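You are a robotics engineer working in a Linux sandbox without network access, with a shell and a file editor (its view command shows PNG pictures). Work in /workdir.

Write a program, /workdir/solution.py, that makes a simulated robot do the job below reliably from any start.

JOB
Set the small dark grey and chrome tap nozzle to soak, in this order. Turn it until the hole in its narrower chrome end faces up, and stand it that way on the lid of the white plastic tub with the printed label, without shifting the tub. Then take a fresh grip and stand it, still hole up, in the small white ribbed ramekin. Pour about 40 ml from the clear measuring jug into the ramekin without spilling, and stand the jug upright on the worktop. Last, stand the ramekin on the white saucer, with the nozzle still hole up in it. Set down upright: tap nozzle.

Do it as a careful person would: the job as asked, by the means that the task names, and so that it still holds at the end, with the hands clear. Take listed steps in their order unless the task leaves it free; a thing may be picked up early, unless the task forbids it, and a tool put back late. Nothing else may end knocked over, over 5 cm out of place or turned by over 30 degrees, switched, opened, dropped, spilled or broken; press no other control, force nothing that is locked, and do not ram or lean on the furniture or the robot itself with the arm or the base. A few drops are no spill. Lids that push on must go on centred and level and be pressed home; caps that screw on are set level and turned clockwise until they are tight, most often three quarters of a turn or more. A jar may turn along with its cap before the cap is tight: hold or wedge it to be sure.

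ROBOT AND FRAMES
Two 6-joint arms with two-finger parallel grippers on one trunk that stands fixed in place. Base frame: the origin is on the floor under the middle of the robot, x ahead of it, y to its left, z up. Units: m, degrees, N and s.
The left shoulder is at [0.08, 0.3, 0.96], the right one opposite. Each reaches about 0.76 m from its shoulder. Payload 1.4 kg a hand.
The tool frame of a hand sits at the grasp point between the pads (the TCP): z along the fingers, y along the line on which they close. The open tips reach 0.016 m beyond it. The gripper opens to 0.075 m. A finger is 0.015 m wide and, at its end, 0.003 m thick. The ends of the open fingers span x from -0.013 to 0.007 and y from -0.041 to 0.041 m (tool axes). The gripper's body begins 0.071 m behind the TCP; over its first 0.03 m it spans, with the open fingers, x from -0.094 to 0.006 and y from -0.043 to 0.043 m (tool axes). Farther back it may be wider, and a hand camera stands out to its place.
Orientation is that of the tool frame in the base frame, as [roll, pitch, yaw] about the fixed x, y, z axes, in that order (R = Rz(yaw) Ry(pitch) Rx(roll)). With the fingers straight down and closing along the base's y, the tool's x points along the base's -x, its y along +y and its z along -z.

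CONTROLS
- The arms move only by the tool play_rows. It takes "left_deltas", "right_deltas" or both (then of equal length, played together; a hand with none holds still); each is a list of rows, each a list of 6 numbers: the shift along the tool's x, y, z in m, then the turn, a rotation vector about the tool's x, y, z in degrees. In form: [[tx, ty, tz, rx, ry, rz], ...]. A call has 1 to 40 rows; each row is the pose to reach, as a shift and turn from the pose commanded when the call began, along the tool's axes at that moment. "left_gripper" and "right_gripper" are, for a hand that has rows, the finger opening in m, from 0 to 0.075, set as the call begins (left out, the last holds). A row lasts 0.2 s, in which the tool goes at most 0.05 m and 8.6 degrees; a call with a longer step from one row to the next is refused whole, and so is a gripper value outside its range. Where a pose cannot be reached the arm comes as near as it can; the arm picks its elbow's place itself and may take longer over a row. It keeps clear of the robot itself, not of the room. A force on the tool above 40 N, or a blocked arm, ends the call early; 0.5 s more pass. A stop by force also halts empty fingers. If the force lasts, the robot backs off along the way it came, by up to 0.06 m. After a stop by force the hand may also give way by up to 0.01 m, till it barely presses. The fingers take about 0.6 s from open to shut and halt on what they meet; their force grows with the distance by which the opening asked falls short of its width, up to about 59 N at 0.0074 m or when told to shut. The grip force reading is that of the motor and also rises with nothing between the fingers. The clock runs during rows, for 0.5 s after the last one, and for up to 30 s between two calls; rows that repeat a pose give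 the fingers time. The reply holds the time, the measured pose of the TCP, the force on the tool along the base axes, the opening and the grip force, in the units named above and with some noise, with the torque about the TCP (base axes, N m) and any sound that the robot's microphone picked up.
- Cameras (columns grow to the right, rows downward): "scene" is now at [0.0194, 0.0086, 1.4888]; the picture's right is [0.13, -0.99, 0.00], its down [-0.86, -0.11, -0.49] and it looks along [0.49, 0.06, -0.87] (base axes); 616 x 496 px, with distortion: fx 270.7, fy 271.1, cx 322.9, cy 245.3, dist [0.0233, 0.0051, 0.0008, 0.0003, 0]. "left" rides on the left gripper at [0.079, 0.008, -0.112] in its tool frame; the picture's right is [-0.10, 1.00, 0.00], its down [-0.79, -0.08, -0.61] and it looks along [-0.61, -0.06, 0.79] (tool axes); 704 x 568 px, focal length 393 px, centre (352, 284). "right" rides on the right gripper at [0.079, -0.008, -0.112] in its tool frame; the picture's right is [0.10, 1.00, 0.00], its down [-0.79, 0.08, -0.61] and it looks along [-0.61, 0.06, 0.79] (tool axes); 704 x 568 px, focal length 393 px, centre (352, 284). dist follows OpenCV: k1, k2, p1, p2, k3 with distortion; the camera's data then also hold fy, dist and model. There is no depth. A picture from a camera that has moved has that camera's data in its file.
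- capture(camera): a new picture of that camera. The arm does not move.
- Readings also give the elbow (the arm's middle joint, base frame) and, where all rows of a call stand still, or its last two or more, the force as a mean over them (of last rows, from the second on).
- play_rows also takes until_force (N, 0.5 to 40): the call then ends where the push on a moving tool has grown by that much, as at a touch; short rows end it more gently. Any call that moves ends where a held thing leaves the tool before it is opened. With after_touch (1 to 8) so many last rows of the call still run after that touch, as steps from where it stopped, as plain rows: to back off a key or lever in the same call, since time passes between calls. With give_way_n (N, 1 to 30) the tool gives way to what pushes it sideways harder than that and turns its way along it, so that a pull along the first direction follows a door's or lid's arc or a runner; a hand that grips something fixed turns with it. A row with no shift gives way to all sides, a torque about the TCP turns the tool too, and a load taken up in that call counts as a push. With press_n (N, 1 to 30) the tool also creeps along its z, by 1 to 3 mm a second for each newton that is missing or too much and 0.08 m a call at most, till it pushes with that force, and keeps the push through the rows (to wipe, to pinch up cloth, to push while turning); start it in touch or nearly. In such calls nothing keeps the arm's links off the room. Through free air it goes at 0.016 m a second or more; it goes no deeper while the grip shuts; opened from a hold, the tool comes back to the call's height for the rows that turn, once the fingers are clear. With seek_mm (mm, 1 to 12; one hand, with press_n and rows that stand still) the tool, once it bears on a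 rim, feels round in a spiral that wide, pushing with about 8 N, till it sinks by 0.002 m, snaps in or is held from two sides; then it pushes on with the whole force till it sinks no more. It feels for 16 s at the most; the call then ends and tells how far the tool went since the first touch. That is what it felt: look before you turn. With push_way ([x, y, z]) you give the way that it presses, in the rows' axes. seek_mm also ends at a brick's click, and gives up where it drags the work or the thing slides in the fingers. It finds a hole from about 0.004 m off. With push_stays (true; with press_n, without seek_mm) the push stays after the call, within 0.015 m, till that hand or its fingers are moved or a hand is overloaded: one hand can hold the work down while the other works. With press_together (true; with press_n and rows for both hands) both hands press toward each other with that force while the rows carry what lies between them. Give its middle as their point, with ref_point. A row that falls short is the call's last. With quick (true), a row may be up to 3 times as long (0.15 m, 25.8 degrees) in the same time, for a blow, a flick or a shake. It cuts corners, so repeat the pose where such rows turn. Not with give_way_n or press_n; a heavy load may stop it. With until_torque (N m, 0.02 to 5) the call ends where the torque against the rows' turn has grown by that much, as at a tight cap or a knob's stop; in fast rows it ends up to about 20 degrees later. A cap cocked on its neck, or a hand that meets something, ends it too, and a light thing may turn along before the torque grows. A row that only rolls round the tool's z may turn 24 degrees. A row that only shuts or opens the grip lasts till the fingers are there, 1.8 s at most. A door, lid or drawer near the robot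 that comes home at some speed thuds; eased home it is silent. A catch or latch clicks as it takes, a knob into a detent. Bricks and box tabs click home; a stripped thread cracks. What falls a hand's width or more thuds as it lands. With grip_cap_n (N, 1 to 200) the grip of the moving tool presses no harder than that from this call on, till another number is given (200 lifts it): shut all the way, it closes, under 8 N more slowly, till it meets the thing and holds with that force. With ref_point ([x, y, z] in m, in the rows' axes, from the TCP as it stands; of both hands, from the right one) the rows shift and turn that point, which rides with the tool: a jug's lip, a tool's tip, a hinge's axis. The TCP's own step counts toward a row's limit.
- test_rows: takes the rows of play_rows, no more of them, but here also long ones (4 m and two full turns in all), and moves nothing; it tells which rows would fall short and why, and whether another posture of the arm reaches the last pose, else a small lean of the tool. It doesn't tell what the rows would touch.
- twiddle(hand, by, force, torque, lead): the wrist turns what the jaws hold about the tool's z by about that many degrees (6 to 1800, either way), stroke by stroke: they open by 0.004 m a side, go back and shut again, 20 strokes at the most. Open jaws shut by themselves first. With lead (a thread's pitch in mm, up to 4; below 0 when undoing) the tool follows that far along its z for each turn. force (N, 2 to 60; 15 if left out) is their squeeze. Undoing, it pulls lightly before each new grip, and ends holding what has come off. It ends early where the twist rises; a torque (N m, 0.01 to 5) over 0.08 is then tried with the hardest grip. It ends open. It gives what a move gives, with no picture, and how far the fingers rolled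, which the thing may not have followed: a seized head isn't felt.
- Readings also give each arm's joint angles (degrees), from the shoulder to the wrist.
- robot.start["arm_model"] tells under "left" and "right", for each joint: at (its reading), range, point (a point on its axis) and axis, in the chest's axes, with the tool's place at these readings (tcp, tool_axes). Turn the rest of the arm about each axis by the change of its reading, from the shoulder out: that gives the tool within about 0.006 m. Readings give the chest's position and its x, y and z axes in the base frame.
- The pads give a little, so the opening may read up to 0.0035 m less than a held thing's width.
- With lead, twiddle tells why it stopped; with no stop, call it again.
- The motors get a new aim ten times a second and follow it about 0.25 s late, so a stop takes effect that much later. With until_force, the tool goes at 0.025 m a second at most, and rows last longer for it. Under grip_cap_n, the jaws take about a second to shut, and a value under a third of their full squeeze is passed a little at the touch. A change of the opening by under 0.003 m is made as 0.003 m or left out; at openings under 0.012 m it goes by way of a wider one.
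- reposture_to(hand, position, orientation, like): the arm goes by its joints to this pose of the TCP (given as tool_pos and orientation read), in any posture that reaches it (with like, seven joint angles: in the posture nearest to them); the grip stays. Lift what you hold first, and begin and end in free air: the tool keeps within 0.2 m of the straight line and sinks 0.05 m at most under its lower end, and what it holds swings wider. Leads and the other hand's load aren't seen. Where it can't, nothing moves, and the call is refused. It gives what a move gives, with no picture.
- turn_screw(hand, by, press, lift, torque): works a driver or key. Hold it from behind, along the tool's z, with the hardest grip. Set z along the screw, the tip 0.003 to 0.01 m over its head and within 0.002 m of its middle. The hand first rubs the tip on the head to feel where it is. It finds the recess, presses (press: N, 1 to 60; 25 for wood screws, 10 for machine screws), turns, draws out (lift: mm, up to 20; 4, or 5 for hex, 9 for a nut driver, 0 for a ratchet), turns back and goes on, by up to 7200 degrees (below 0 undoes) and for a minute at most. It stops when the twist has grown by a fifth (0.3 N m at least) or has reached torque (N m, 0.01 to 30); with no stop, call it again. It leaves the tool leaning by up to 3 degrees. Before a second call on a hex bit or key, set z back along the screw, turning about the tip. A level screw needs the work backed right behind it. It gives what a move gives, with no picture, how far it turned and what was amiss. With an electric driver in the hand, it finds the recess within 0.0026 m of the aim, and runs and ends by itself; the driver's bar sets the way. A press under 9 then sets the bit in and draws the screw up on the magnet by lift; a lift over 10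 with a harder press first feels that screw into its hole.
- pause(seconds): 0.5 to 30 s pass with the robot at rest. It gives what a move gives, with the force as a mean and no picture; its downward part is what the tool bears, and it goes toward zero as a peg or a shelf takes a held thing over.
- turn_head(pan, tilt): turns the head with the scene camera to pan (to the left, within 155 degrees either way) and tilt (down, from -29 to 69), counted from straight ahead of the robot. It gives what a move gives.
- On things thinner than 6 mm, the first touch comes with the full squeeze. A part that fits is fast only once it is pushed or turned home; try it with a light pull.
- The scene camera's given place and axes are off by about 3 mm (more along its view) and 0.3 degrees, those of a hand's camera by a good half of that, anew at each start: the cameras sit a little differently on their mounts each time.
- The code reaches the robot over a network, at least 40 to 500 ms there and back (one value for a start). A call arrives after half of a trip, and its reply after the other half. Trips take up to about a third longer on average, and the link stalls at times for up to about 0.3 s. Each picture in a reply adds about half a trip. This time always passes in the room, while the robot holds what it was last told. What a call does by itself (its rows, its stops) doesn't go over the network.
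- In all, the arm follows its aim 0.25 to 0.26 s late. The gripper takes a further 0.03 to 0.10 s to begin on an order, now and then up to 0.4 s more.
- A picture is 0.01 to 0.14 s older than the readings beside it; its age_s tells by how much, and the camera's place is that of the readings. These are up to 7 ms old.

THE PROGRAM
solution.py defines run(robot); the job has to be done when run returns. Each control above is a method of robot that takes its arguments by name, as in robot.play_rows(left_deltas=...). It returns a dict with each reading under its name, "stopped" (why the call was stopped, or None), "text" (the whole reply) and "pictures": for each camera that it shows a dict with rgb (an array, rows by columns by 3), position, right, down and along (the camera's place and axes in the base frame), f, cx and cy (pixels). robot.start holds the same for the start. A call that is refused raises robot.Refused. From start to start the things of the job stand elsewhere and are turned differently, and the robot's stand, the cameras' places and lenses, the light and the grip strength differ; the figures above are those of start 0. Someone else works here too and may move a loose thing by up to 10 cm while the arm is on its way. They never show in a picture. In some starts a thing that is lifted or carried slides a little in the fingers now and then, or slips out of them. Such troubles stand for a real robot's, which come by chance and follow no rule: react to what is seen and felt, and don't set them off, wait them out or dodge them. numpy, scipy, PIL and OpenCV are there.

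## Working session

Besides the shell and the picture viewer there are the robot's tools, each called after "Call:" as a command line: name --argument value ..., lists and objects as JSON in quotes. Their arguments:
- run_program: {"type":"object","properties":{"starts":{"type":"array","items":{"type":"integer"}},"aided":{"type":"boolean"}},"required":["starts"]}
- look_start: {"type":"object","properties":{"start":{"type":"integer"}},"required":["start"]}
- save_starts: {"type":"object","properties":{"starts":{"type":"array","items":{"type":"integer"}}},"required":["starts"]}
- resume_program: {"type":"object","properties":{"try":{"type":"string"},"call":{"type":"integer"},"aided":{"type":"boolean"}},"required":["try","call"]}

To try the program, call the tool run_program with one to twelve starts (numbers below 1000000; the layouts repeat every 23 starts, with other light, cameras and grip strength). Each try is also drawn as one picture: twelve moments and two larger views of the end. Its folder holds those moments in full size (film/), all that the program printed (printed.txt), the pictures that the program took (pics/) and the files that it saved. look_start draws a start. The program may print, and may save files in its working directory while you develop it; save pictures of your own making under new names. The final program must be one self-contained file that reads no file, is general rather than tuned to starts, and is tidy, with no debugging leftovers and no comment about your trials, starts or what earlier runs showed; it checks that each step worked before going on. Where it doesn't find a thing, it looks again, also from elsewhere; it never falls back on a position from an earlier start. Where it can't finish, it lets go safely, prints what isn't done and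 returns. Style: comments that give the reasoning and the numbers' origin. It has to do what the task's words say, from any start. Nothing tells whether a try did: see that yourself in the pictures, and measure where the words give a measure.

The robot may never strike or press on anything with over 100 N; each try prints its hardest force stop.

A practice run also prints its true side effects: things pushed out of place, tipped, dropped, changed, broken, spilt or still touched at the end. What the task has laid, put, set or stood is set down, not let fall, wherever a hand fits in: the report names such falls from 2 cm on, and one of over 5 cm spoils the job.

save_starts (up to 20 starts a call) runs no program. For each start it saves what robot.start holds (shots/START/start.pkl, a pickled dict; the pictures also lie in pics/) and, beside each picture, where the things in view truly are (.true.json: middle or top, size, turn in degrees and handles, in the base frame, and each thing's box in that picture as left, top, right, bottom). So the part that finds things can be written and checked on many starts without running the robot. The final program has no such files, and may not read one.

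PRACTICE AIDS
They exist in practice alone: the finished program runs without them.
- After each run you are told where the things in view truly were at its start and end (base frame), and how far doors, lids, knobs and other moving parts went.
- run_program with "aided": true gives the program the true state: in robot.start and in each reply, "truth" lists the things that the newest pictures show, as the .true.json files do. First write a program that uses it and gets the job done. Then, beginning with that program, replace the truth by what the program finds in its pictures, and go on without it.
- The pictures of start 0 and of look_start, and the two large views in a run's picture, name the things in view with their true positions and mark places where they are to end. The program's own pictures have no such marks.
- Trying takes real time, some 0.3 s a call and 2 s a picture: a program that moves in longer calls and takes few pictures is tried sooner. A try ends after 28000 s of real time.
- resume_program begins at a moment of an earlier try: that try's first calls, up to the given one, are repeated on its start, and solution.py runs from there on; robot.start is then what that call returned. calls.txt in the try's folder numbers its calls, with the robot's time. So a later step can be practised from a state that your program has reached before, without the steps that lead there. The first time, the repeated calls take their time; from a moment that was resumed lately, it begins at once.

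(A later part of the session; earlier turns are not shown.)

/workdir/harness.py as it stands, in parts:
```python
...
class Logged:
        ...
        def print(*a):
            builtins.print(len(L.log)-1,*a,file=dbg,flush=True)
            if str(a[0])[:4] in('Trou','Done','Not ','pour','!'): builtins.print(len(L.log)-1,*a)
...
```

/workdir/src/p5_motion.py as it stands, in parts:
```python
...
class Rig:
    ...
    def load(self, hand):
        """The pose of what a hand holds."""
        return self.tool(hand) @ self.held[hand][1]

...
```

```bash
cd /workdir && cat src/p9_ramekin.py harness.py e0.py e11.py ed.py dev.py
```

```text
# ---------------------------------------------------------------- the ramekin

OVER_SAUCER = 0.034  # clears the saucer's rim by 1.4 cm


def plan_ramekin(rig, hand, way):
    """A pinch on the ramekin's wall (it is wider than the jaws open), and its pose on the saucer.

    Returns their merit, the grip, and that pose from the saucer's seat.
    """
    world = rig.world
    ramekin, middle = world.pose("ramekin"), seat(world, "saucer")
    around = np.arange(-180, 180, 3) * DEG
    pitch = np.array([30, 40, 48, 53, 57, 60]) * DEG  # beyond these the camera would touch the worktop
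    grips = wall_grip(0.042, 0.046, around, way, pitch[:, None], 0.015)

    def comfort(poses, ignore, wanted):
        return rig.comfort(hand, poses, WALL_GAP, wanted, ["ramekin", *ignore])

    tools = ramekin @ grips
    take = np.minimum(comfort(raised_by([0, 0.045], tools[:, :, None]), ["nozzle"], 0.012).min(-1),
                      comfort(tools, [], 0.006) + 0.3)  # the nozzle leaves little room
    # The saucer may be at the very end of the arm's reach. Only then may the ramekin stay a little
    # short of its middle, where it rests on the edge of the well.
    short = np.array([0, 0.004, 0.008])
    places = shift(-short[:, None] * level(azimuth_of(middle - arm_base(hand)))) @ shift(-origin(ramekin)) @ ramekin
    tools = shift(middle) @ places @ grips[:, :, None]
    put = comfort(raised_by([0, 0.028], tools[..., None, :, :]), ["nozzle"], 0.015).min(-1)
    put = np.where(short > 0, np.minimum(put, 0.3 - 15 * short), put)
    turns = wrap(around - around[:, None])
    both = np.minimum(take[:, :, None], put.max(-1)[:, None])
    merit = both - 0.1 * np.abs(turns) - 0.3 * pitch[:, None, None]
    k, a, b = np.unravel_index(np.argmax(merit), merit.shape)
    if both[k, a, b] < 0.1:
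        return -np.inf, None, None
    place = places[put[k, b].argmax()] @ spin(Z, turns[a, b])
    path, cost = rig.route(hand, ("ramekin", inverse(grips[k, a])), raised_by(OVER_SAUCER, ramekin),
                           shift(world.where("saucer") + OVER_SAUCER * Z) @ place, ["ramekin", "nozzle", "saucer"])
    if DEBUG: print(f"ramekin {hand} {way} p{pitch[k] / DEG:.0f} turn {turns[a, b] / DEG:.0f} take {take[k, a]:.2f} put {put[k, b].max():.2f} short {short[put[k, b].argmax()]} cost {cost:.0f} top {(path @ inverse(grips[k, a]))[:, 2, 3].max() - WORKTOP:.3f} room {rig.room(hand, world.readings_for(hand, path)[0], .01, ('ramekin', inverse(grips[k, a])), ['ramekin', 'nozzle', 'saucer', 'worktop']).min():.3f} ease {world.ease(hand, path).min() / DEG:.1f}")
    return merit[k, a, b] - cost / 400, grips[k, a], place


def stand_ramekin(rig):
    """Carry the ramekin to the saucer, with whichever hand has the better way."""
    world = rig.world
    visit(rig, "right", "saucer", 0.3, 35 * DEG)
    view = keep_nozzle_up(rig)
    if DEBUG: print('volume', volume_in(world, view), np.array(view.debug).round(3))
    plans = [(*plan_ramekin(rig, hand, way), hand) for hand in SIDE for way in (-1, 1)]
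    merit, grip, place, hand = max(plans, key=lambda plan: plan[0])
    if not np.isfinite(merit):
        raise Trouble("no grip on the ramekin reaches to the saucer")
    rig.park(OTHER[hand])
    if hand == "left":
        visit(rig, hand, "saucer", 0.3, 35 * DEG)
        visit(rig, hand, "ramekin")
    reach_for(rig, hand, "ramekin", grip, WALL_GAP, raised_by)
    rig.take(hand, "ramekin", (0.004, 0.012), 200)
    del world.floor["nozzle"]  # it rides along
    rig.lift(hand, OVER_SAUCER)
    rig.ferry(hand, shift(world.where("saucer") + OVER_SAUCER * Z) @ place, ["saucer"])
    if not in_place(rig, hand, "saucer"):
        raise Trouble("the saucer is not where it was")
    rig.set_down(hand, shift(seat(world, "saucer")) @ place, seat(world, "saucer")[2])
    if DEBUG: print('left', SHOW('ramekin', 'saucer', 'nozzle'))


def check_result(rig):
    """Look the finished job over with the hands clear."""
    world = rig.world
    rig.park("left")
    view = keep_nozzle_up(rig)
    if DEBUG: print('volume', volume_in(world, view), np.array(view.debug).round(3), (world.where("ramekin") - world.where("saucer")) * 1e3)
    if world.feature("ramekin") != "rim" or np.linalg.norm(world.where("ramekin") - seat(world, "saucer")) > 0.02:
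        stand_ramekin(rig)
        raise Trouble("the ramekin had to be stood on the saucer again")
    rig.park("right")


# ---------------------------------------------------------------- the job

STEPS = [
    ("find the things", prepare),
    ("stand the nozzle hole up on the tub's lid", lambda rig: stand_nozzle(rig, "tub")),
    ("stand the nozzle in the ramekin", lambda rig: stand_nozzle(rig, "ramekin")),
    ("pour 40 ml into the ramekin and stand the jug up", fill_ramekin),
    ("stand the ramekin on the saucer", stand_ramekin),
    ("check the result", check_result),
]
TRIES = 5


def let_go(rig):
    """After trouble, set down whatever is held and take the hands off things."""
    for hand in SIDE:
        for _ in range(3):
            try:
                if hand in rig.held:
                    put_back(rig, hand)
                elif not rig.parked(hand):
                    rig.withdraw(hand)
                break
            except (Trouble, rig.robot.Refused) as trouble:
                print(f"Trouble in letting go: {trouble}.")


def run(robot):
    rig = Rig(robot)
    for number, (text, step) in enumerate(STEPS):
        for _ in range(TRIES):
            try:
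                step(rig)
                break
            except (Trouble, robot.Refused) as trouble:
                print(f"Trouble ({text}): {trouble}.")
                let_go(rig)
        else:
            print("Not done: " + "; ".join(text for text, _ in STEPS[number:]) + ".")
            return
    print("Done.")
# ---- development harness (not part of the final program)
import pickle, traceback, builtins
np.set_printoptions(precision=4,suppress=True,linewidth=200)
DEBUG=True
class Logged:
    def __init__(s,robot): s.r=robot; s.start=robot.start; s.Refused=robot.Refused; s.log=[('start',{},s.strip(robot.start))]; s.last=dict(robot.start); s.notes=[]; s.rig=None
    def strip(s,r):
        r=dict(r); r.pop('text',None)
        if r.get('pictures'): r['pictures']={c:{k:v for k,v in p.items() if k!='rgb'} for c,p in r['pictures'].items()}
        return r
    def __getattr__(s,name):
        def f(**kw):
            st=pickle.dumps({k:(v.__dict__ if k=='world' else {h:tuple(t) for h,t in v.items()} if k=='taken' else v) for k,v in s.rig.__dict__.items() if k not in('robot','readings','first_view')}) if s.rig else None
            r=getattr(s.r,name)(**kw); s.log.append((name,kw,{**s.strip(r),'state':st})); s.last.update(r); return r
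        return f
    def tru(s,name,src=None):
        t=[x for x in (src or s.last).get('truth',[]) if x['name']==name and (name=='used saucer' or 'centre' in x)]
        return t[0] if t else None
    def show(s,*names):
        names=[{'nozzle':'tap nozzle','tub':'tub lid','jug':'measuring jug','bowl':'noodle bowl'}.get(n,n) for n in names]
        return ' '.join(f"{n.split()[-1]}:{t['centre']} y{t['yaw']:.0f} t{t['tilt']}" for n in names for t in [s.tru(n)] if t)
_init=Rig.__init__
def _new(self,robot): _init(self,robot); robot.rig=self
Rig.__init__=_new
def restored(L,run,call):
    log=pickle.load(open(f'/workdir/runs/{run}/log.pkl','rb'))[0]; rig=Rig.__new__(Rig); st=pickle.loads(log[call+1][2]['state'])
    rig.world=World.__new__(World); rig.world.__dict__.update(st.pop('world')); rig.__dict__.update(st); rig.robot=L; rig.readings={}; rig.taken={h:Taken(*t) for h,t in st.get('taken',{}).items()}
    for _,_,r in log[:call+1]: rig.readings.update(r)
    L.log[:]=log[:call+1]; L.last={**rig.readings,**L.last}; rig.readings.pop('state',None); L.rig=rig; return rig
def logged(job):
    def run(robot):
        global SHOW,print,LOG
        LOG=L=Logged(robot); SHOW=L.show; dbg=open('dbg.txt','w')
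        def print(*a):
            builtins.print(len(L.log)-1,*a,file=dbg,flush=True)
            if str(a[0])[:4] in('Trou','Done','Not ','pour','!'): builtins.print(len(L.log)-1,*a)
        try: job(L)
        except Exception: traceback.print_exc(file=__import__('sys').stdout)
        finally: pickle.dump((L.log,L.notes),open('log.pkl','wb'))
    return run
def JUGERR(rig):
    E=rig.load('left'); t=LOG.tru('measuring jug'); r=LOG.tru('ramekin'); c=origin(E@shift([.0145,0,.0725]))
    if not t or not r: return ''
    return f"jug true-est {((t['centre']-c-(r['centre']-rig.world.where('ramekin'))*[1,1,0])*1e3).round(0)} tilt {t['tilt']} est {angle_between(E[:3,2],Z)/DEG:.1f}"
def steps(rig,a,b):
    for text,step in STEPS[a:b]:
        for _ in range(3):
            try: step(rig); print('!',text,'ok'); break
            except Trouble as t: print('Trouble',t); let_go(rig)
        else: return
def drop(L,rig,h,gap=.05,away=None):
    L.play_rows(**{h+'_deltas':[[0]*6]*3,h+'_gripper':gap})
    if away: held=rig.held.pop(h); rig.withdraw(h,away); rig.held[h]=held
    try: rig.grip(h,0.0)
    except Trouble as t: print('!',t,SHOW('nozzle','jug','ramekin'))
    let_go(rig)
run=logged(run)
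def job(L):
    rig=restored(L,'019_start102',28); rig.swaying=False; world=rig.world; h='right'
    grip = inverse(rig.held[h][1]); grip = spin(Z, -azimuth_of(grip[:3, 2])) @ grip
    p,c=standing_poses(rig,h,np.array([.5,-.14,.95]),grip[None]); print('!',c)
    rig.travel(h,p[0],CALM)
    drop(L,rig,h)
    steps(rig,1,2)
run=logged(job)
def sub(f,a,b,n=1):
    f={'G':'src/p1_geom.py','V':'src/p2_view.py','S':'src/p3_shapes.py','W':'src/p4_world.py','F':'src/p4b_find.py','M':'src/p5_motion.py','N':'src/p6_nozzle.py','J':'src/p7_jug.py','P':'src/p8_pour.py','R':'src/p9_ramekin.py'}.get(f,f)
    s=open(f).read(); assert s.count(a)>=1,(f,a); assert n==0 or s.count(a)==n,(f,a,s.count(a)); open(f,'w').write(s.replace(a,b))
import glob,pickle,json,sys,time
for f in sorted(glob.glob('/workdir/src/p*.py')): exec(compile(open(f).read(),f,'exec'))
from mont import mont
np.set_printoptions(precision=4,suppress=True,linewidth=170)
def draw(im,uv,col=(0,255,0),s=1,off=(0,0),r=1):
    for u,v in np.reshape(uv,(-1,2))-off:
        if abs(u)<5000 and abs(v)<5000: cv2.circle(im,(int(round((u+.5)*s-.5)),int(round((v+.5)*s-.5))),r,col,-1)
def bgr(v,g=1): return (255*(v.rgb[...,::-1]/255.)**g).astype(np.uint8).copy()
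def load(run): return pickle.load(open(f'/workdir/runs/{run}/log.pkl','rb'))
def tru(r,name):
    t=[x for x in r['truth'] if x['name']==name and (name=='used saucer' or 'centre' in x)]
    return t[0] if t else None
def crop(v,uv,half,size,g=1,pts=(),flip=True):
    c=np.round(uv).astype(int); im=cv2.copyMakeBorder(bgr(v,g),400,400,400,400,0); c=np.clip(c,-200,800); x,y=c-half
    im=cv2.resize(im[y+400:y+400+2*half,x+400:x+400+2*half],(size,size),interpolation=cv2.INTER_CUBIC)
    for p,col in zip(pts,[(0,255,0),(0,0,255),(255,255,0),(255,0,255)]*3): draw(im,p,col,size/(2*half),(x,y))
    return im[::-1,::-1].copy() if flip and v.camera!='scene' else im
NAMES={'bowl':'noodle bowl','tub':'tub lid','ramekin':'ramekin','saucer':'used saucer','jug':'measuring jug','nozzle':'tap nozzle'}
def tpos(r,n):
    t=tru(r,NAMES[n]) or (tru(r,'saucer') if n=='saucer' else None)
    return None if t is None else np.array(t.get('centre') or t['top'])
def readq(r,h): return np.array(r[h+'_joint angles'])[JOINTS]*DEG
def mkworld(r):
    return World({h:inverse(forward(h,readq(r,h))[0])@View(h,r['pictures'][h]).given for h in SIDE})
def mkview(W,r,mask=True):
    h=list(r['pictures'])[0]; v=View(h,r['pictures'][h])
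    if h!='scene':
        v.q=readq(r,h); v.gap=r[h+'_finger_gap']
        if mask:
            for p in hand_parts(v.gap): v.free&=1-v.cover(p,5,W.mount(h))
    v.pose=W.camera(v,W.x)
    return v
def shot(st): return pickle.load(open(f'/workdir/shots/{st}/start.pkl','rb'))
def shot_truth(st):
    T=json.load(open(glob.glob(f"/workdir/shots/{st}/**/*scene.true.json",recursive=True)[0])); return {'truth':T if isinstance(T,list) else T.get('things',T)}
def true_world(st):
    W=mkworld(shot(st)); T=shot_truth(st)
    for n in RINGS:
        p=tpos(T,n)
        if p is None: p=tpos(T,'nozzle')-[.005,-.002,0]
        W.put(n,p[:2])
    j=tru(T,'measuring jug'); yaw=j['yaw']*DEG; W.put('jug',np.r_[(np.array(j['centre'])-.0145*level(np.array(yaw)))[:2],yaw]); return W
def load2(run):
    """list of (control, args, merged reply with pictures)"""
    import os
    log,notes=pickle.load(open(f'/workdir/runs/{run}/log.pkl','rb')); fs=sorted((f for f in os.listdir(f'/workdir/runs/{run}/pics') if f.endswith('.png')),key=lambda f:int(f.split('_')[0]))
    by={c:[f for f in fs if f.endswith(c+'.png')] for c in('left','right','scene')}
    for _,_,r in log[::-1]:
        for c,p in (r.get('pictures') or {}).items(): p['file']=f'/workdir/runs/{run}/pics/'+by[c].pop() if by[c] else None
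    for c,p in log[0][2]['pictures'].items(): p['file']=p['file'] or '/workdir/start0/pics/000_%s.png'%c
    out=[];m={}
    for name,kw,r in log:
        m={**{k:v for k,v in m.items() if 'out of reach' not in k},**r,'pictures':r.get('pictures') or {}}; out.append((name,kw,m))
    return out,notes
def withpics(r):
    return {**r,'pictures':{c:{**p,'rgb':cv2.imread(p['file'])[...,::-1]} for c,p in r['pictures'].items()}}
def jugpose(t):
    return shift(t['centre'])@spin(Z,t['yaw']*DEG)@spin(Y,-t['tilt']*DEG)@shift([-.0145,0,-.0725])

class FakeRobot:
    def __init__(s,start): s.start=start
def rig_at(L,i):
    """rig with the state just before call i+1, and the readings of call i"""
    rig=Rig(FakeRobot(withpics(L[0][2]))); st=pickle.loads(L[min(i+1,len(L)-1)][2]['state'])
    rig.world.__dict__.update(st.pop('world')); rig.__dict__.update(st); rig.readings=dict(L[i][2]); rig.swaying=False; rig.taken={h:Taken(*t) for h,t in st.get('taken',{}).items()} or {h:Taken(0,0,0,0) for h in SIDE}; return rig
def view_at(L,i,rig=None):
    rig=rig or rig_at(L,i-1); r=withpics(L[i][2]); rig.robot.capture=lambda camera:r; return rig,rig.view(list(r['pictures'])[0])

SHOW=JUGERR=lambda *a:''
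```

```bash
cd /workdir && cat t57.py; echo ------; cat t55.py; echo ------; cat t56.py; echo -----; cat t58.py; echo ----; cat ev.py; python3 -c "
import pickle; [print(x) for x in pickle.load(open('wtviews.pkl','rb'))]"; ls runs | tail -30
```

```text
# collect views of the nozzle on the worktop
from dev import *
out=[]; ims=[]
for run,a,b in (('022_start102',34,121),('023_start117',58,136)):
    L,_=load2(run)
    for i in range(a,b):
        if L[i][0]!='capture' or L[i][1]['camera']!='right': continue
        rig,v=view_at(L,i); W=rig.world; W.floor.pop('nozzle',None); W.see(v); t=tru(L[i][2],'tap nozzle')
        off=np.mean([W.where(n)-tpos(L[0][2],n) for n in ('tub','ramekin')],0)*[1,1,0]
        c=np.array(t['centre'])+off; uv=v.project([c]); vis=bool(v.in_front(c[None]) and sample(v.free,uv)[0]>0)
        out.append((run,i,c,vis))
        if vis: im=crop(v,uv[0],70,250,.7); cv2.putText(im,f'{run[-3:]}:{i}',(4,18),0,.6,(0,255,0),2); ims.append(im)
pickle.dump(out,open('wtviews.pkl','wb')); mont(ims,6); print(len(out),len(ims))
------
from dev import *
run=sys.argv[1]; L,_=load2(run)
for a in sys.argv[2:]:
    i,host=a.split(':'); i=int(i)
    rig,v=view_at(L,i); W=rig.world; W.see(v)
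    t=tru(L[i][2],'tap nozzle'); 
    if host=='-': host=None; mid=np.r_[t['centre'][:2],WORKTOP]+[.03,-.02,0]; half=.09
    else: mid=seat(W,host); half={"bowl": 0.026, "ramekin": 0.021, "tub": 0.04, "saucer": 0.056}[host]
    for ly in (False,True):
        t0=time.time(); f,p=find_nozzle(W,v,host,mid,half,ly)
        P=W.supposing('nozzle',mid[2],host=host,lying=ly).standing('nozzle',p) if p is not None else np.eye(4)
        print(i,host,ly,round(f,2),origin(P@shift(.029*Z)),round(angle_between(P[:3,2],Z)/DEG),'true',t and (t['centre'],t['tilt']),round(time.time()-t0,1))
------
# crops about the true nozzle: t56.py cols half run:idx ...
from dev import *
ims=[]; C={}
for a in sys.argv[3:]:
    run,i=a.split(':'); i=int(i); L=C.setdefault(run,None) or load2(run)[0]; C[run]=L
    rig,v=view_at(L,i); W=rig.world; W.see(v); t=np.array(tru(L[i][2],'tap nozzle')['centre'])
    pts=[]
    if 'right' in rig.held and rig.held['right'][0]=='nozzle':
        r2=rig_at(L,i); pts=[v.project(carry(r.load('right'),outline_of('nozzle',v,r.load('right'))[0])) for r in (rig,r2)]
    im=crop(v,v.project([t])[0],int(sys.argv[2]),380,.7,pts); cv2.putText(im,a[-7:],(4,18),0,.6,(0,255,0),2); ims.append(im)
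mont(ims,int(sys.argv[1]))
-----
# pour steps: time, true tilt, water response, lip fit against truth
from dev import *
DEBUG=False
import dev
for s in sys.argv[1:]:
    run=glob.glob(f'runs/*_start{s}')[-1][5:]; L,_=load2(run); txt=open(f'runs/{run}/dbg.txt').read().split('\n')
    a=[int(l.split()[0]) for l in txt if ' dry ' in l][0]; b=[int(l.split()[0]) for l in txt if ' end jug' in l][0]
    print('==',run)
    for i in range(b-14,b+1):
        if L[i][0]!='capture': continue
        rig,v=view_at(L,i); W=rig.world; W.see(v,'nozzle'); vol=volume_in(W,v); t=tru(L[i][2],'measuring jug')
        print(i,round(L[i][2]['time'],1),'true',t['tilt'],'est',round(angle_between(rig.load('left')[:3,2],Z)/DEG,2),'V',round(vol),np.array(v.debug).round(3))
----
# ev.py run... : moves of things while not held, and slides in the hand
from dev import *
for run in sys.argv[1:]:
  for d in sorted(glob.glob(f'runs/{run}*')):
    L,_=load2(d[5:]); last={}; out=[]
    for i,(n,kw,r) in enumerate(L):
        if not r.get('state'): continue
        st=pickle.loads(r['state']); held={v[0] for v in st['held'].values()}
        if 'ramekin' in held: held.add('nozzle')
        for t in r.get('truth',[]):
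            if 'centre' not in t or t['name'] in('tub lid',): continue
            k={v:k for k,v in NAMES.items()}.get(t['name'],t['name']); c=np.array(t['centre'])
            if k in last and k not in held and last[k][3] not in ('held',):
                dd=c-last[k][0]; dy=wrap((t.get('yaw',0)-last[k][1])*DEG)/DEG
                if np.linalg.norm(dd)>.0035 or abs(dy)>8: out.append(f"  {last[k][2]}->{i} {n[:4]} {'L' if 'left_deltas' in kw else 'R'} {k} {(dd*1e3).round().astype(int)} y{dy:.0f} t{t.get('tilt')} grip {kw.get('right_gripper',kw.get('left_gripper'))}")
            last[k]=c,t.get('yaw',0),i,'held' if k in held else ''
        if r.get('stopped') and n!='capture' and (i==0 or L[i-1][2].get('stopped')!=r['stopped']): out.append(f"  {i} stopped {r['stopped']}")
    print(d[5:]); print('\n'.join(out))
('022_start102', 37, array([ 0.49963282, -0.22218187,  0.868     ]), False)
('022_start102', 40, array([ 0.49983714, -0.22204721,  0.868     ]), True)
('022_start102', 43, array([ 0.49985408, -0.22204703,  0.868     ]), True)
('022_start102', 46, array([ 0.49990273, -0.22202862,  0.868     ]), False)
('022_start102', 49, array([ 0.49983421, -0.22216987,  0.868     ]), True)
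('022_start102', 52, array([ 0.49980718, -0.22218509,  0.868     ]), True)
('022_start102', 55, array([ 0.49984311, -0.22205473,  0.868     ]), False)
('022_start102', 58, array([ 0.49984889, -0.22205316,  0.868     ]), False)
('022_start102', 61, array([ 0.49994098, -0.22201867,  0.868     ]), True)
('022_start102', 64, array([ 0.49985799, -0.2220301 ,  0.868     ]), True)
('022_start102', 67, array([ 0.49985567, -0.22195363,  0.868     ]), False)
('022_start102', 70, array([ 0.49987725, -0.22190896,  0.868     ]), False)
('022_start102', 73, array([ 0.49990576, -0.2219261 ,  0.868     ]), False)
('022_start102', 76, array([ 0.49991108, -0.22191952,  0.868     ]), False)
('022_start102', 79, array([ 0.49984718, -0.22189645,  0.868     ]), True)
('022_start102', 82, array([ 0.49981625, -0.22191496,  0.868     ]), False)
('022_start102', 85, array([ 0.49979224, -0.22193017,  0.868     ]), False)
('022_start102', 88, array([ 0.49985915, -0.22195696,  0.868     ]), False)
('022_start102', 91, array([ 0.49989324, -0.22190657,  0.868     ]), True)
('022_start102', 94, array([ 0.49988901, -0.22188014,  0.868     ]), False)
('022_start102', 97, array([ 0.49988136, -0.22185378,  0.868     ]), True)
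('022_start102', 100, array([ 0.4998812 , -0.22184947,  0.868     ]), False)
('022_start102', 103, array([ 0.49993573, -0.22181601,  0.868     ]), False)
('022_start102', 106, array([ 0.49993831, -0.22182111,  0.868     ]), False)
('022_start102', 109, array([ 0.49993831, -0.22182111,  0.868     ]), False)
('022_start102', 112, array([ 0.49993831, -0.22182111,  0.868     ]), False)
('022_start102', 115, array([ 0.49993831, -0.22182111,  0.868     ]), False)
('022_start102', 118, array([ 0.49993831, -0.22182111,  0.868     ]), False)
('023_start117', 61, array([0.43387628, 0.0122622 , 0.868     ]), False)
('023_start117', 64, array([0.43387512, 0.01228942, 0.868     ]), True)
('023_start117', 67, array([0.43386615, 0.01228443, 0.868     ]), False)
('023_start117', 70, array([0.43385041, 0.01227053, 0.868     ]), False)
('023_start117', 73, array([0.43383111, 0.01228253, 0.868     ]), True)
('023_start117', 76, array([0.43383551, 0.01228618, 0.868     ]), True)
('023_start117', 79, array([0.43376571, 0.01225189, 0.868     ]), False)
('023_start117', 82, array([0.43372014, 0.0122499 , 0.868     ]), True)
('023_start117', 85, array([0.43371285, 0.01228017, 0.868     ]), False)
('023_start117', 88, array([0.43373644, 0.01227334, 0.868     ]), False)
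('023_start117', 91, array([0.43371472, 0.01227955, 0.868     ]), True)
('023_start117', 94, array([0.43371583, 0.01228602, 0.868     ]), True)
('023_start117', 97, array([0.43369944, 0.01227208, 0.868     ]), False)
('023_start117', 100, array([0.4336736 , 0.01227702, 0.868     ]), False)
('023_start117', 103, array([0.43378429, 0.0123074 , 0.868     ]), False)
('023_start117', 106, array([0.43380816, 0.01232489, 0.868     ]), False)
('023_start117', 109, array([0.43383501, 0.01235715, 0.868     ]), False)
('023_start117', 112, array([0.43381704, 0.01236371, 0.868     ]), False)
('023_start117', 115, array([0.43379494, 0.01235562, 0.868     ]), False)
('023_start117', 118, array([0.43379778, 0.01235459, 0.868     ]), False)
('023_start117', 121, array([0.43379778, 0.01235459, 0.868     ]), True)
('023_start117', 124, array([0.43380264, 0.01237372, 0.868     ]), False)
('023_start117', 127, array([0.43380264, 0.01237372, 0.868     ]), False)
('023_start117', 130, array([0.43380087, 0.01237569, 0.868     ]), False)
('023_start117', 133, array([0.43380087, 0.01237569, 0.868     ]), False)
011_start6
012_start0
012_start6
013_start6
014_start6
015_start6
016_start6
017_start17
018_start17
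019_start100
019_start101
019_start102
019_start103
019_start104
019_start105
020_start102
021_start102
022_start102
023_start106
023_start107
023_start108
023_start109
023_start110
023_start111
023_start112
023_start113
023_start114
023_start115
023_start116
023_start117
```

```bash
cd /workdir && python3 t57.py && cat mont.py && cat runs/023_start117/dbg.txt | head -40
```

```text
53 16
import sys,cv2,numpy as np
def mont(files,cols,out='v/a.png',scale=1.0):
    ims=[cv2.imread(f) if isinstance(f,str) else f for f in files]
    ims=[cv2.resize(i,None,fx=scale,fy=scale,interpolation=cv2.INTER_AREA if scale<1 else cv2.INTER_CUBIC) for i in ims]
    h=max(i.shape[0] for i in ims); w=max(i.shape[1] for i in ims)
    rows=(len(ims)+cols-1)//cols; M=np.zeros((rows*h,cols*w,3),np.uint8)
    for k,i in enumerate(ims):
        if i.ndim==2: i=cv2.cvtColor(i,cv2.COLOR_GRAY2BGR)
        M[k//cols*h:k//cols*h+i.shape[0],k%cols*w:k%cols*w+i.shape[1]]=i
    cv2.imwrite(out,M)
if __name__=='__main__': mont(sys.argv[3:],int(sys.argv[1]),scale=float(sys.argv[2]))
6 jug [0.4642 0.2849 0.6446] 0.8833333333333333 1.0 jug:[0.478, 0.292, 0.922] y37 t0
17 nozzle bowl [ 0.5509 -0.3487  0.857 ] [(0.28, array([ 0.5381, -0.3558,  0.0037])), (0.69, array([ 0.5552, -0.3508, -1.6632]))] nozzle:[0.555, -0.352, 0.876] y159 t95
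17 plan 70.0 180.0 9.0 0.0 0.7071067811921239 1.0
20   confirm nozzle right {'bowl': False, 'nozzle': True} [-0.1175  0.0315]
24   at [-0.1617  1.1732 -0.3096] [-0.0727  0.4171 -0.154 ] [ 0.5578 -0.3219  0.8785] nozzle:[0.555, -0.352, 0.876] y159 t95
25 gap 0.0313 nozzle:[0.555, -0.352, 0.876] y159 t95
30   hold nozzle [-1.6877 -0.2683 -0.6867] [0.007  0.7923 0.0165] 0.76
30   est [ 0.4752 -0.0938  1.0217] 0.4232785082532786 nozzle:[0.477, -0.098, 1.015] y-64 t1
31   confirm tub right {'bowl': True, 'saucer': True} [-0.0421  0.1764]
32   confirm tub scene {'bowl': True, 'saucer': True, 'ramekin': True} [0.0715 0.3148]
37    press [-0.7251 -0.9922  3.1007] 3.5
39 stood [ 0.4735 -0.0939  0.9481] 0.5033458278059563 nozzle:[0.475, -0.096, 0.974] y-69 t0
40 left nozzle:[0.475, -0.096, 0.974] y-69 t0 lid:[0.474, -0.095, 0.936] y50 t0
43 nozzle tub [ 0.4742 -0.0929  0.945 ] [(0.74, array([ 0.4731, -0.0952, -0.    ])), (0.57, array([ 0.4823, -0.0914,  0.3922]))] nozzle:[0.475, -0.096, 0.974] y-69 t0
49 nozzle tub [ 0.4742 -0.093   0.945 ] [(0.78, array([ 0.4731, -0.0953, -0.0027])), (0.61, array([ 0.4822, -0.0915,  0.3922]))] nozzle:[0.475, -0.096, 0.974] y-69 t0
49 plan 35.0 0.0 29.999999999999996 0.0 1.0 1.0
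54   at [ 1.6191 -0.7726  0.6399] [-0.0396 -0.2318 -0.2609] [ 0.4732 -0.0952  0.945 ] nozzle:[0.475, -0.096, 0.974] y-69 t0
55 gap 0.0313 nozzle:[0.475, -0.097, 0.974] y-69 t0
57 Trouble (stand the nozzle in the ramekin): the nozzle slipped out of the right hand.
64 nozzle None [0.4742 0.0008 0.85  ] [(0.41, array([ 0.4439,  0.0016, -0.0066])), (0.42, array([0.4398, 0.0298, 2.0824]))] nozzle:[0.434, 0.01, 0.868] y-172 t95
67 nozzle ramekin [0.4545 0.0896 0.858 ] [(0.23, array([ 0.4463,  0.0997, -0.    ])), (0.41, array([ 0.4535,  0.1112, -0.0683]))] nozzle:[0.434, 0.01, 0.868] y-172 t95
70 nozzle ramekin [0.4545 0.0896 0.858 ] [(0.35, array([ 0.4613,  0.1051, -0.    ])), (0.48, array([ 0.4493,  0.0989, -1.4522]))] nozzle:[0.434, 0.01, 0.868] y-172 t95
73 nozzle tub [ 0.4742 -0.093   0.945 ] [(0.25, array([ 0.4939, -0.0576,  0.0005])), (0.0, None)] nozzle:[0.434, 0.01, 0.868] y-172 t95
76 nozzle tub [ 0.4742 -0.093   0.945 ] [(0.32, array([ 0.4679, -0.0552, -0.0082])), (0.0, None)] nozzle:[0.434, 0.01, 0.868] y-172 t95
79 nozzle None [0.3342 0.0008 0.85  ] [(0.46, array([0.4287, 0.0894, 0.0014])), (0.56, array([0.3563, 0.0827, 1.5454]))] nozzle:[0.434, 0.01, 0.868] y-172 t95
82 nozzle None [ 0.4742 -0.1392  0.85  ] [(0.38, array([ 0.4726, -0.1155,  0.0087])), (0.6, array([ 0.4769, -0.1038,  1.7009]))] nozzle:[0.434, 0.01, 0.868] y-172 t95
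85 nozzle None [0.4742 0.1408 0.85  ] [(0.35, array([0.4791, 0.1874, 0.0041])), (0.44, array([0.4677, 0.1282, 0.0684]))] nozzle:[0.434, 0.01, 0.868] y-172 t95
88 nozzle None [0.6142 0.0008 0.85  ] [(0.37, array([ 0.6118,  0.0841, -0.0027])), (0.45, array([0.7045, 0.0913, 1.1611]))] nozzle:[0.434, 0.01, 0.868] y-172 t95
91 nozzle None [ 0.3342 -0.1392  0.85  ] [(0.36, array([ 0.4018, -0.0711,  0.0083])), (0.51, array([ 0.4133, -0.0617,  0.4972]))] nozzle:[0.434, 0.01, 0.868] y-172 t95
94 nozzle None [0.3342 0.1408 0.85  ] [(0.32, array([ 0.3884,  0.1064, -0.0086])), (0.55, array([ 0.3537,  0.115 , -1.5464]))] nozzle:[0.434, 0.01, 0.868] y-172 t95
97 nozzle None [ 0.6142 -0.1392  0.85  ] [(0.04, array([ 0.5397, -0.1182, -0.0004])), (0.0, None)] nozzle:[0.434, 0.01, 0.868] y-172 t95
100 nozzle None [0.6142 0.1408 0.85  ] [(0.47, array([0.7054, 0.1133, 0.0001])), (0.5, array([0.71  , 0.1291, 1.4206]))] nozzle:[0.434, 0.01, 0.868] y-172 t95
103 nozzle saucer [ 0.7171 -0.1511  0.856 ] [(0.0, None), (0.0, None)] nozzle:[0.434, 0.01, 0.868] y-172 t95
106 nozzle saucer [ 0.7171 -0.151   0.856 ] [(0.0, None), (0.27, array([ 0.7633, -0.1329,  1.4337]))] nozzle:[0.434, 0.01, 0.868] y-172 t95
109 nozzle None [ 0.4742 -0.2792  0.85  ] [(0.13, array([ 0.4621, -0.3527,  0.0007])), (0.23, array([ 0.4844, -0.3681, -1.3946]))] nozzle:[0.434, 0.01, 0.868] y-172 t95
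112 nozzle None [0.4742 0.2808 0.85  ] [(0.27, array([0.3899, 0.2752, 0.0031])), (0.48, array([ 0.4366,  0.2666, -1.0481]))] nozzle:[0.434, 0.01, 0.868] y-172 t95
115 nozzle bowl [ 0.5512 -0.3484  0.857 ] [(0.0, None), (0.0, None)] nozzle:[0.434, 0.01, 0.868] y-172 t95
118 nozzle bowl [ 0.5513 -0.3484  0.857 ] [(0.0, None), (0.0, None)] nozzle:[0.434, 0.01, 0.868] y-172 t95
121 nozzle None [ 0.3342 -0.2792  0.85  ] [(0.26, array([ 0.3388, -0.213 , -0.0045])), (0.35, array([ 0.3466, -0.2058, -2.4056]))] nozzle:[0.434, 0.01, 0.868] y-172 t95
124 nozzle None [ 0.6142 -0.2792  0.85  ] [(0.24, array([ 0.6731, -0.2126,  0.0007])), (0.14, array([ 0.6965, -0.2581, -1.9467]))] nozzle:[0.434, 0.01, 0.868] y-172 t95
```

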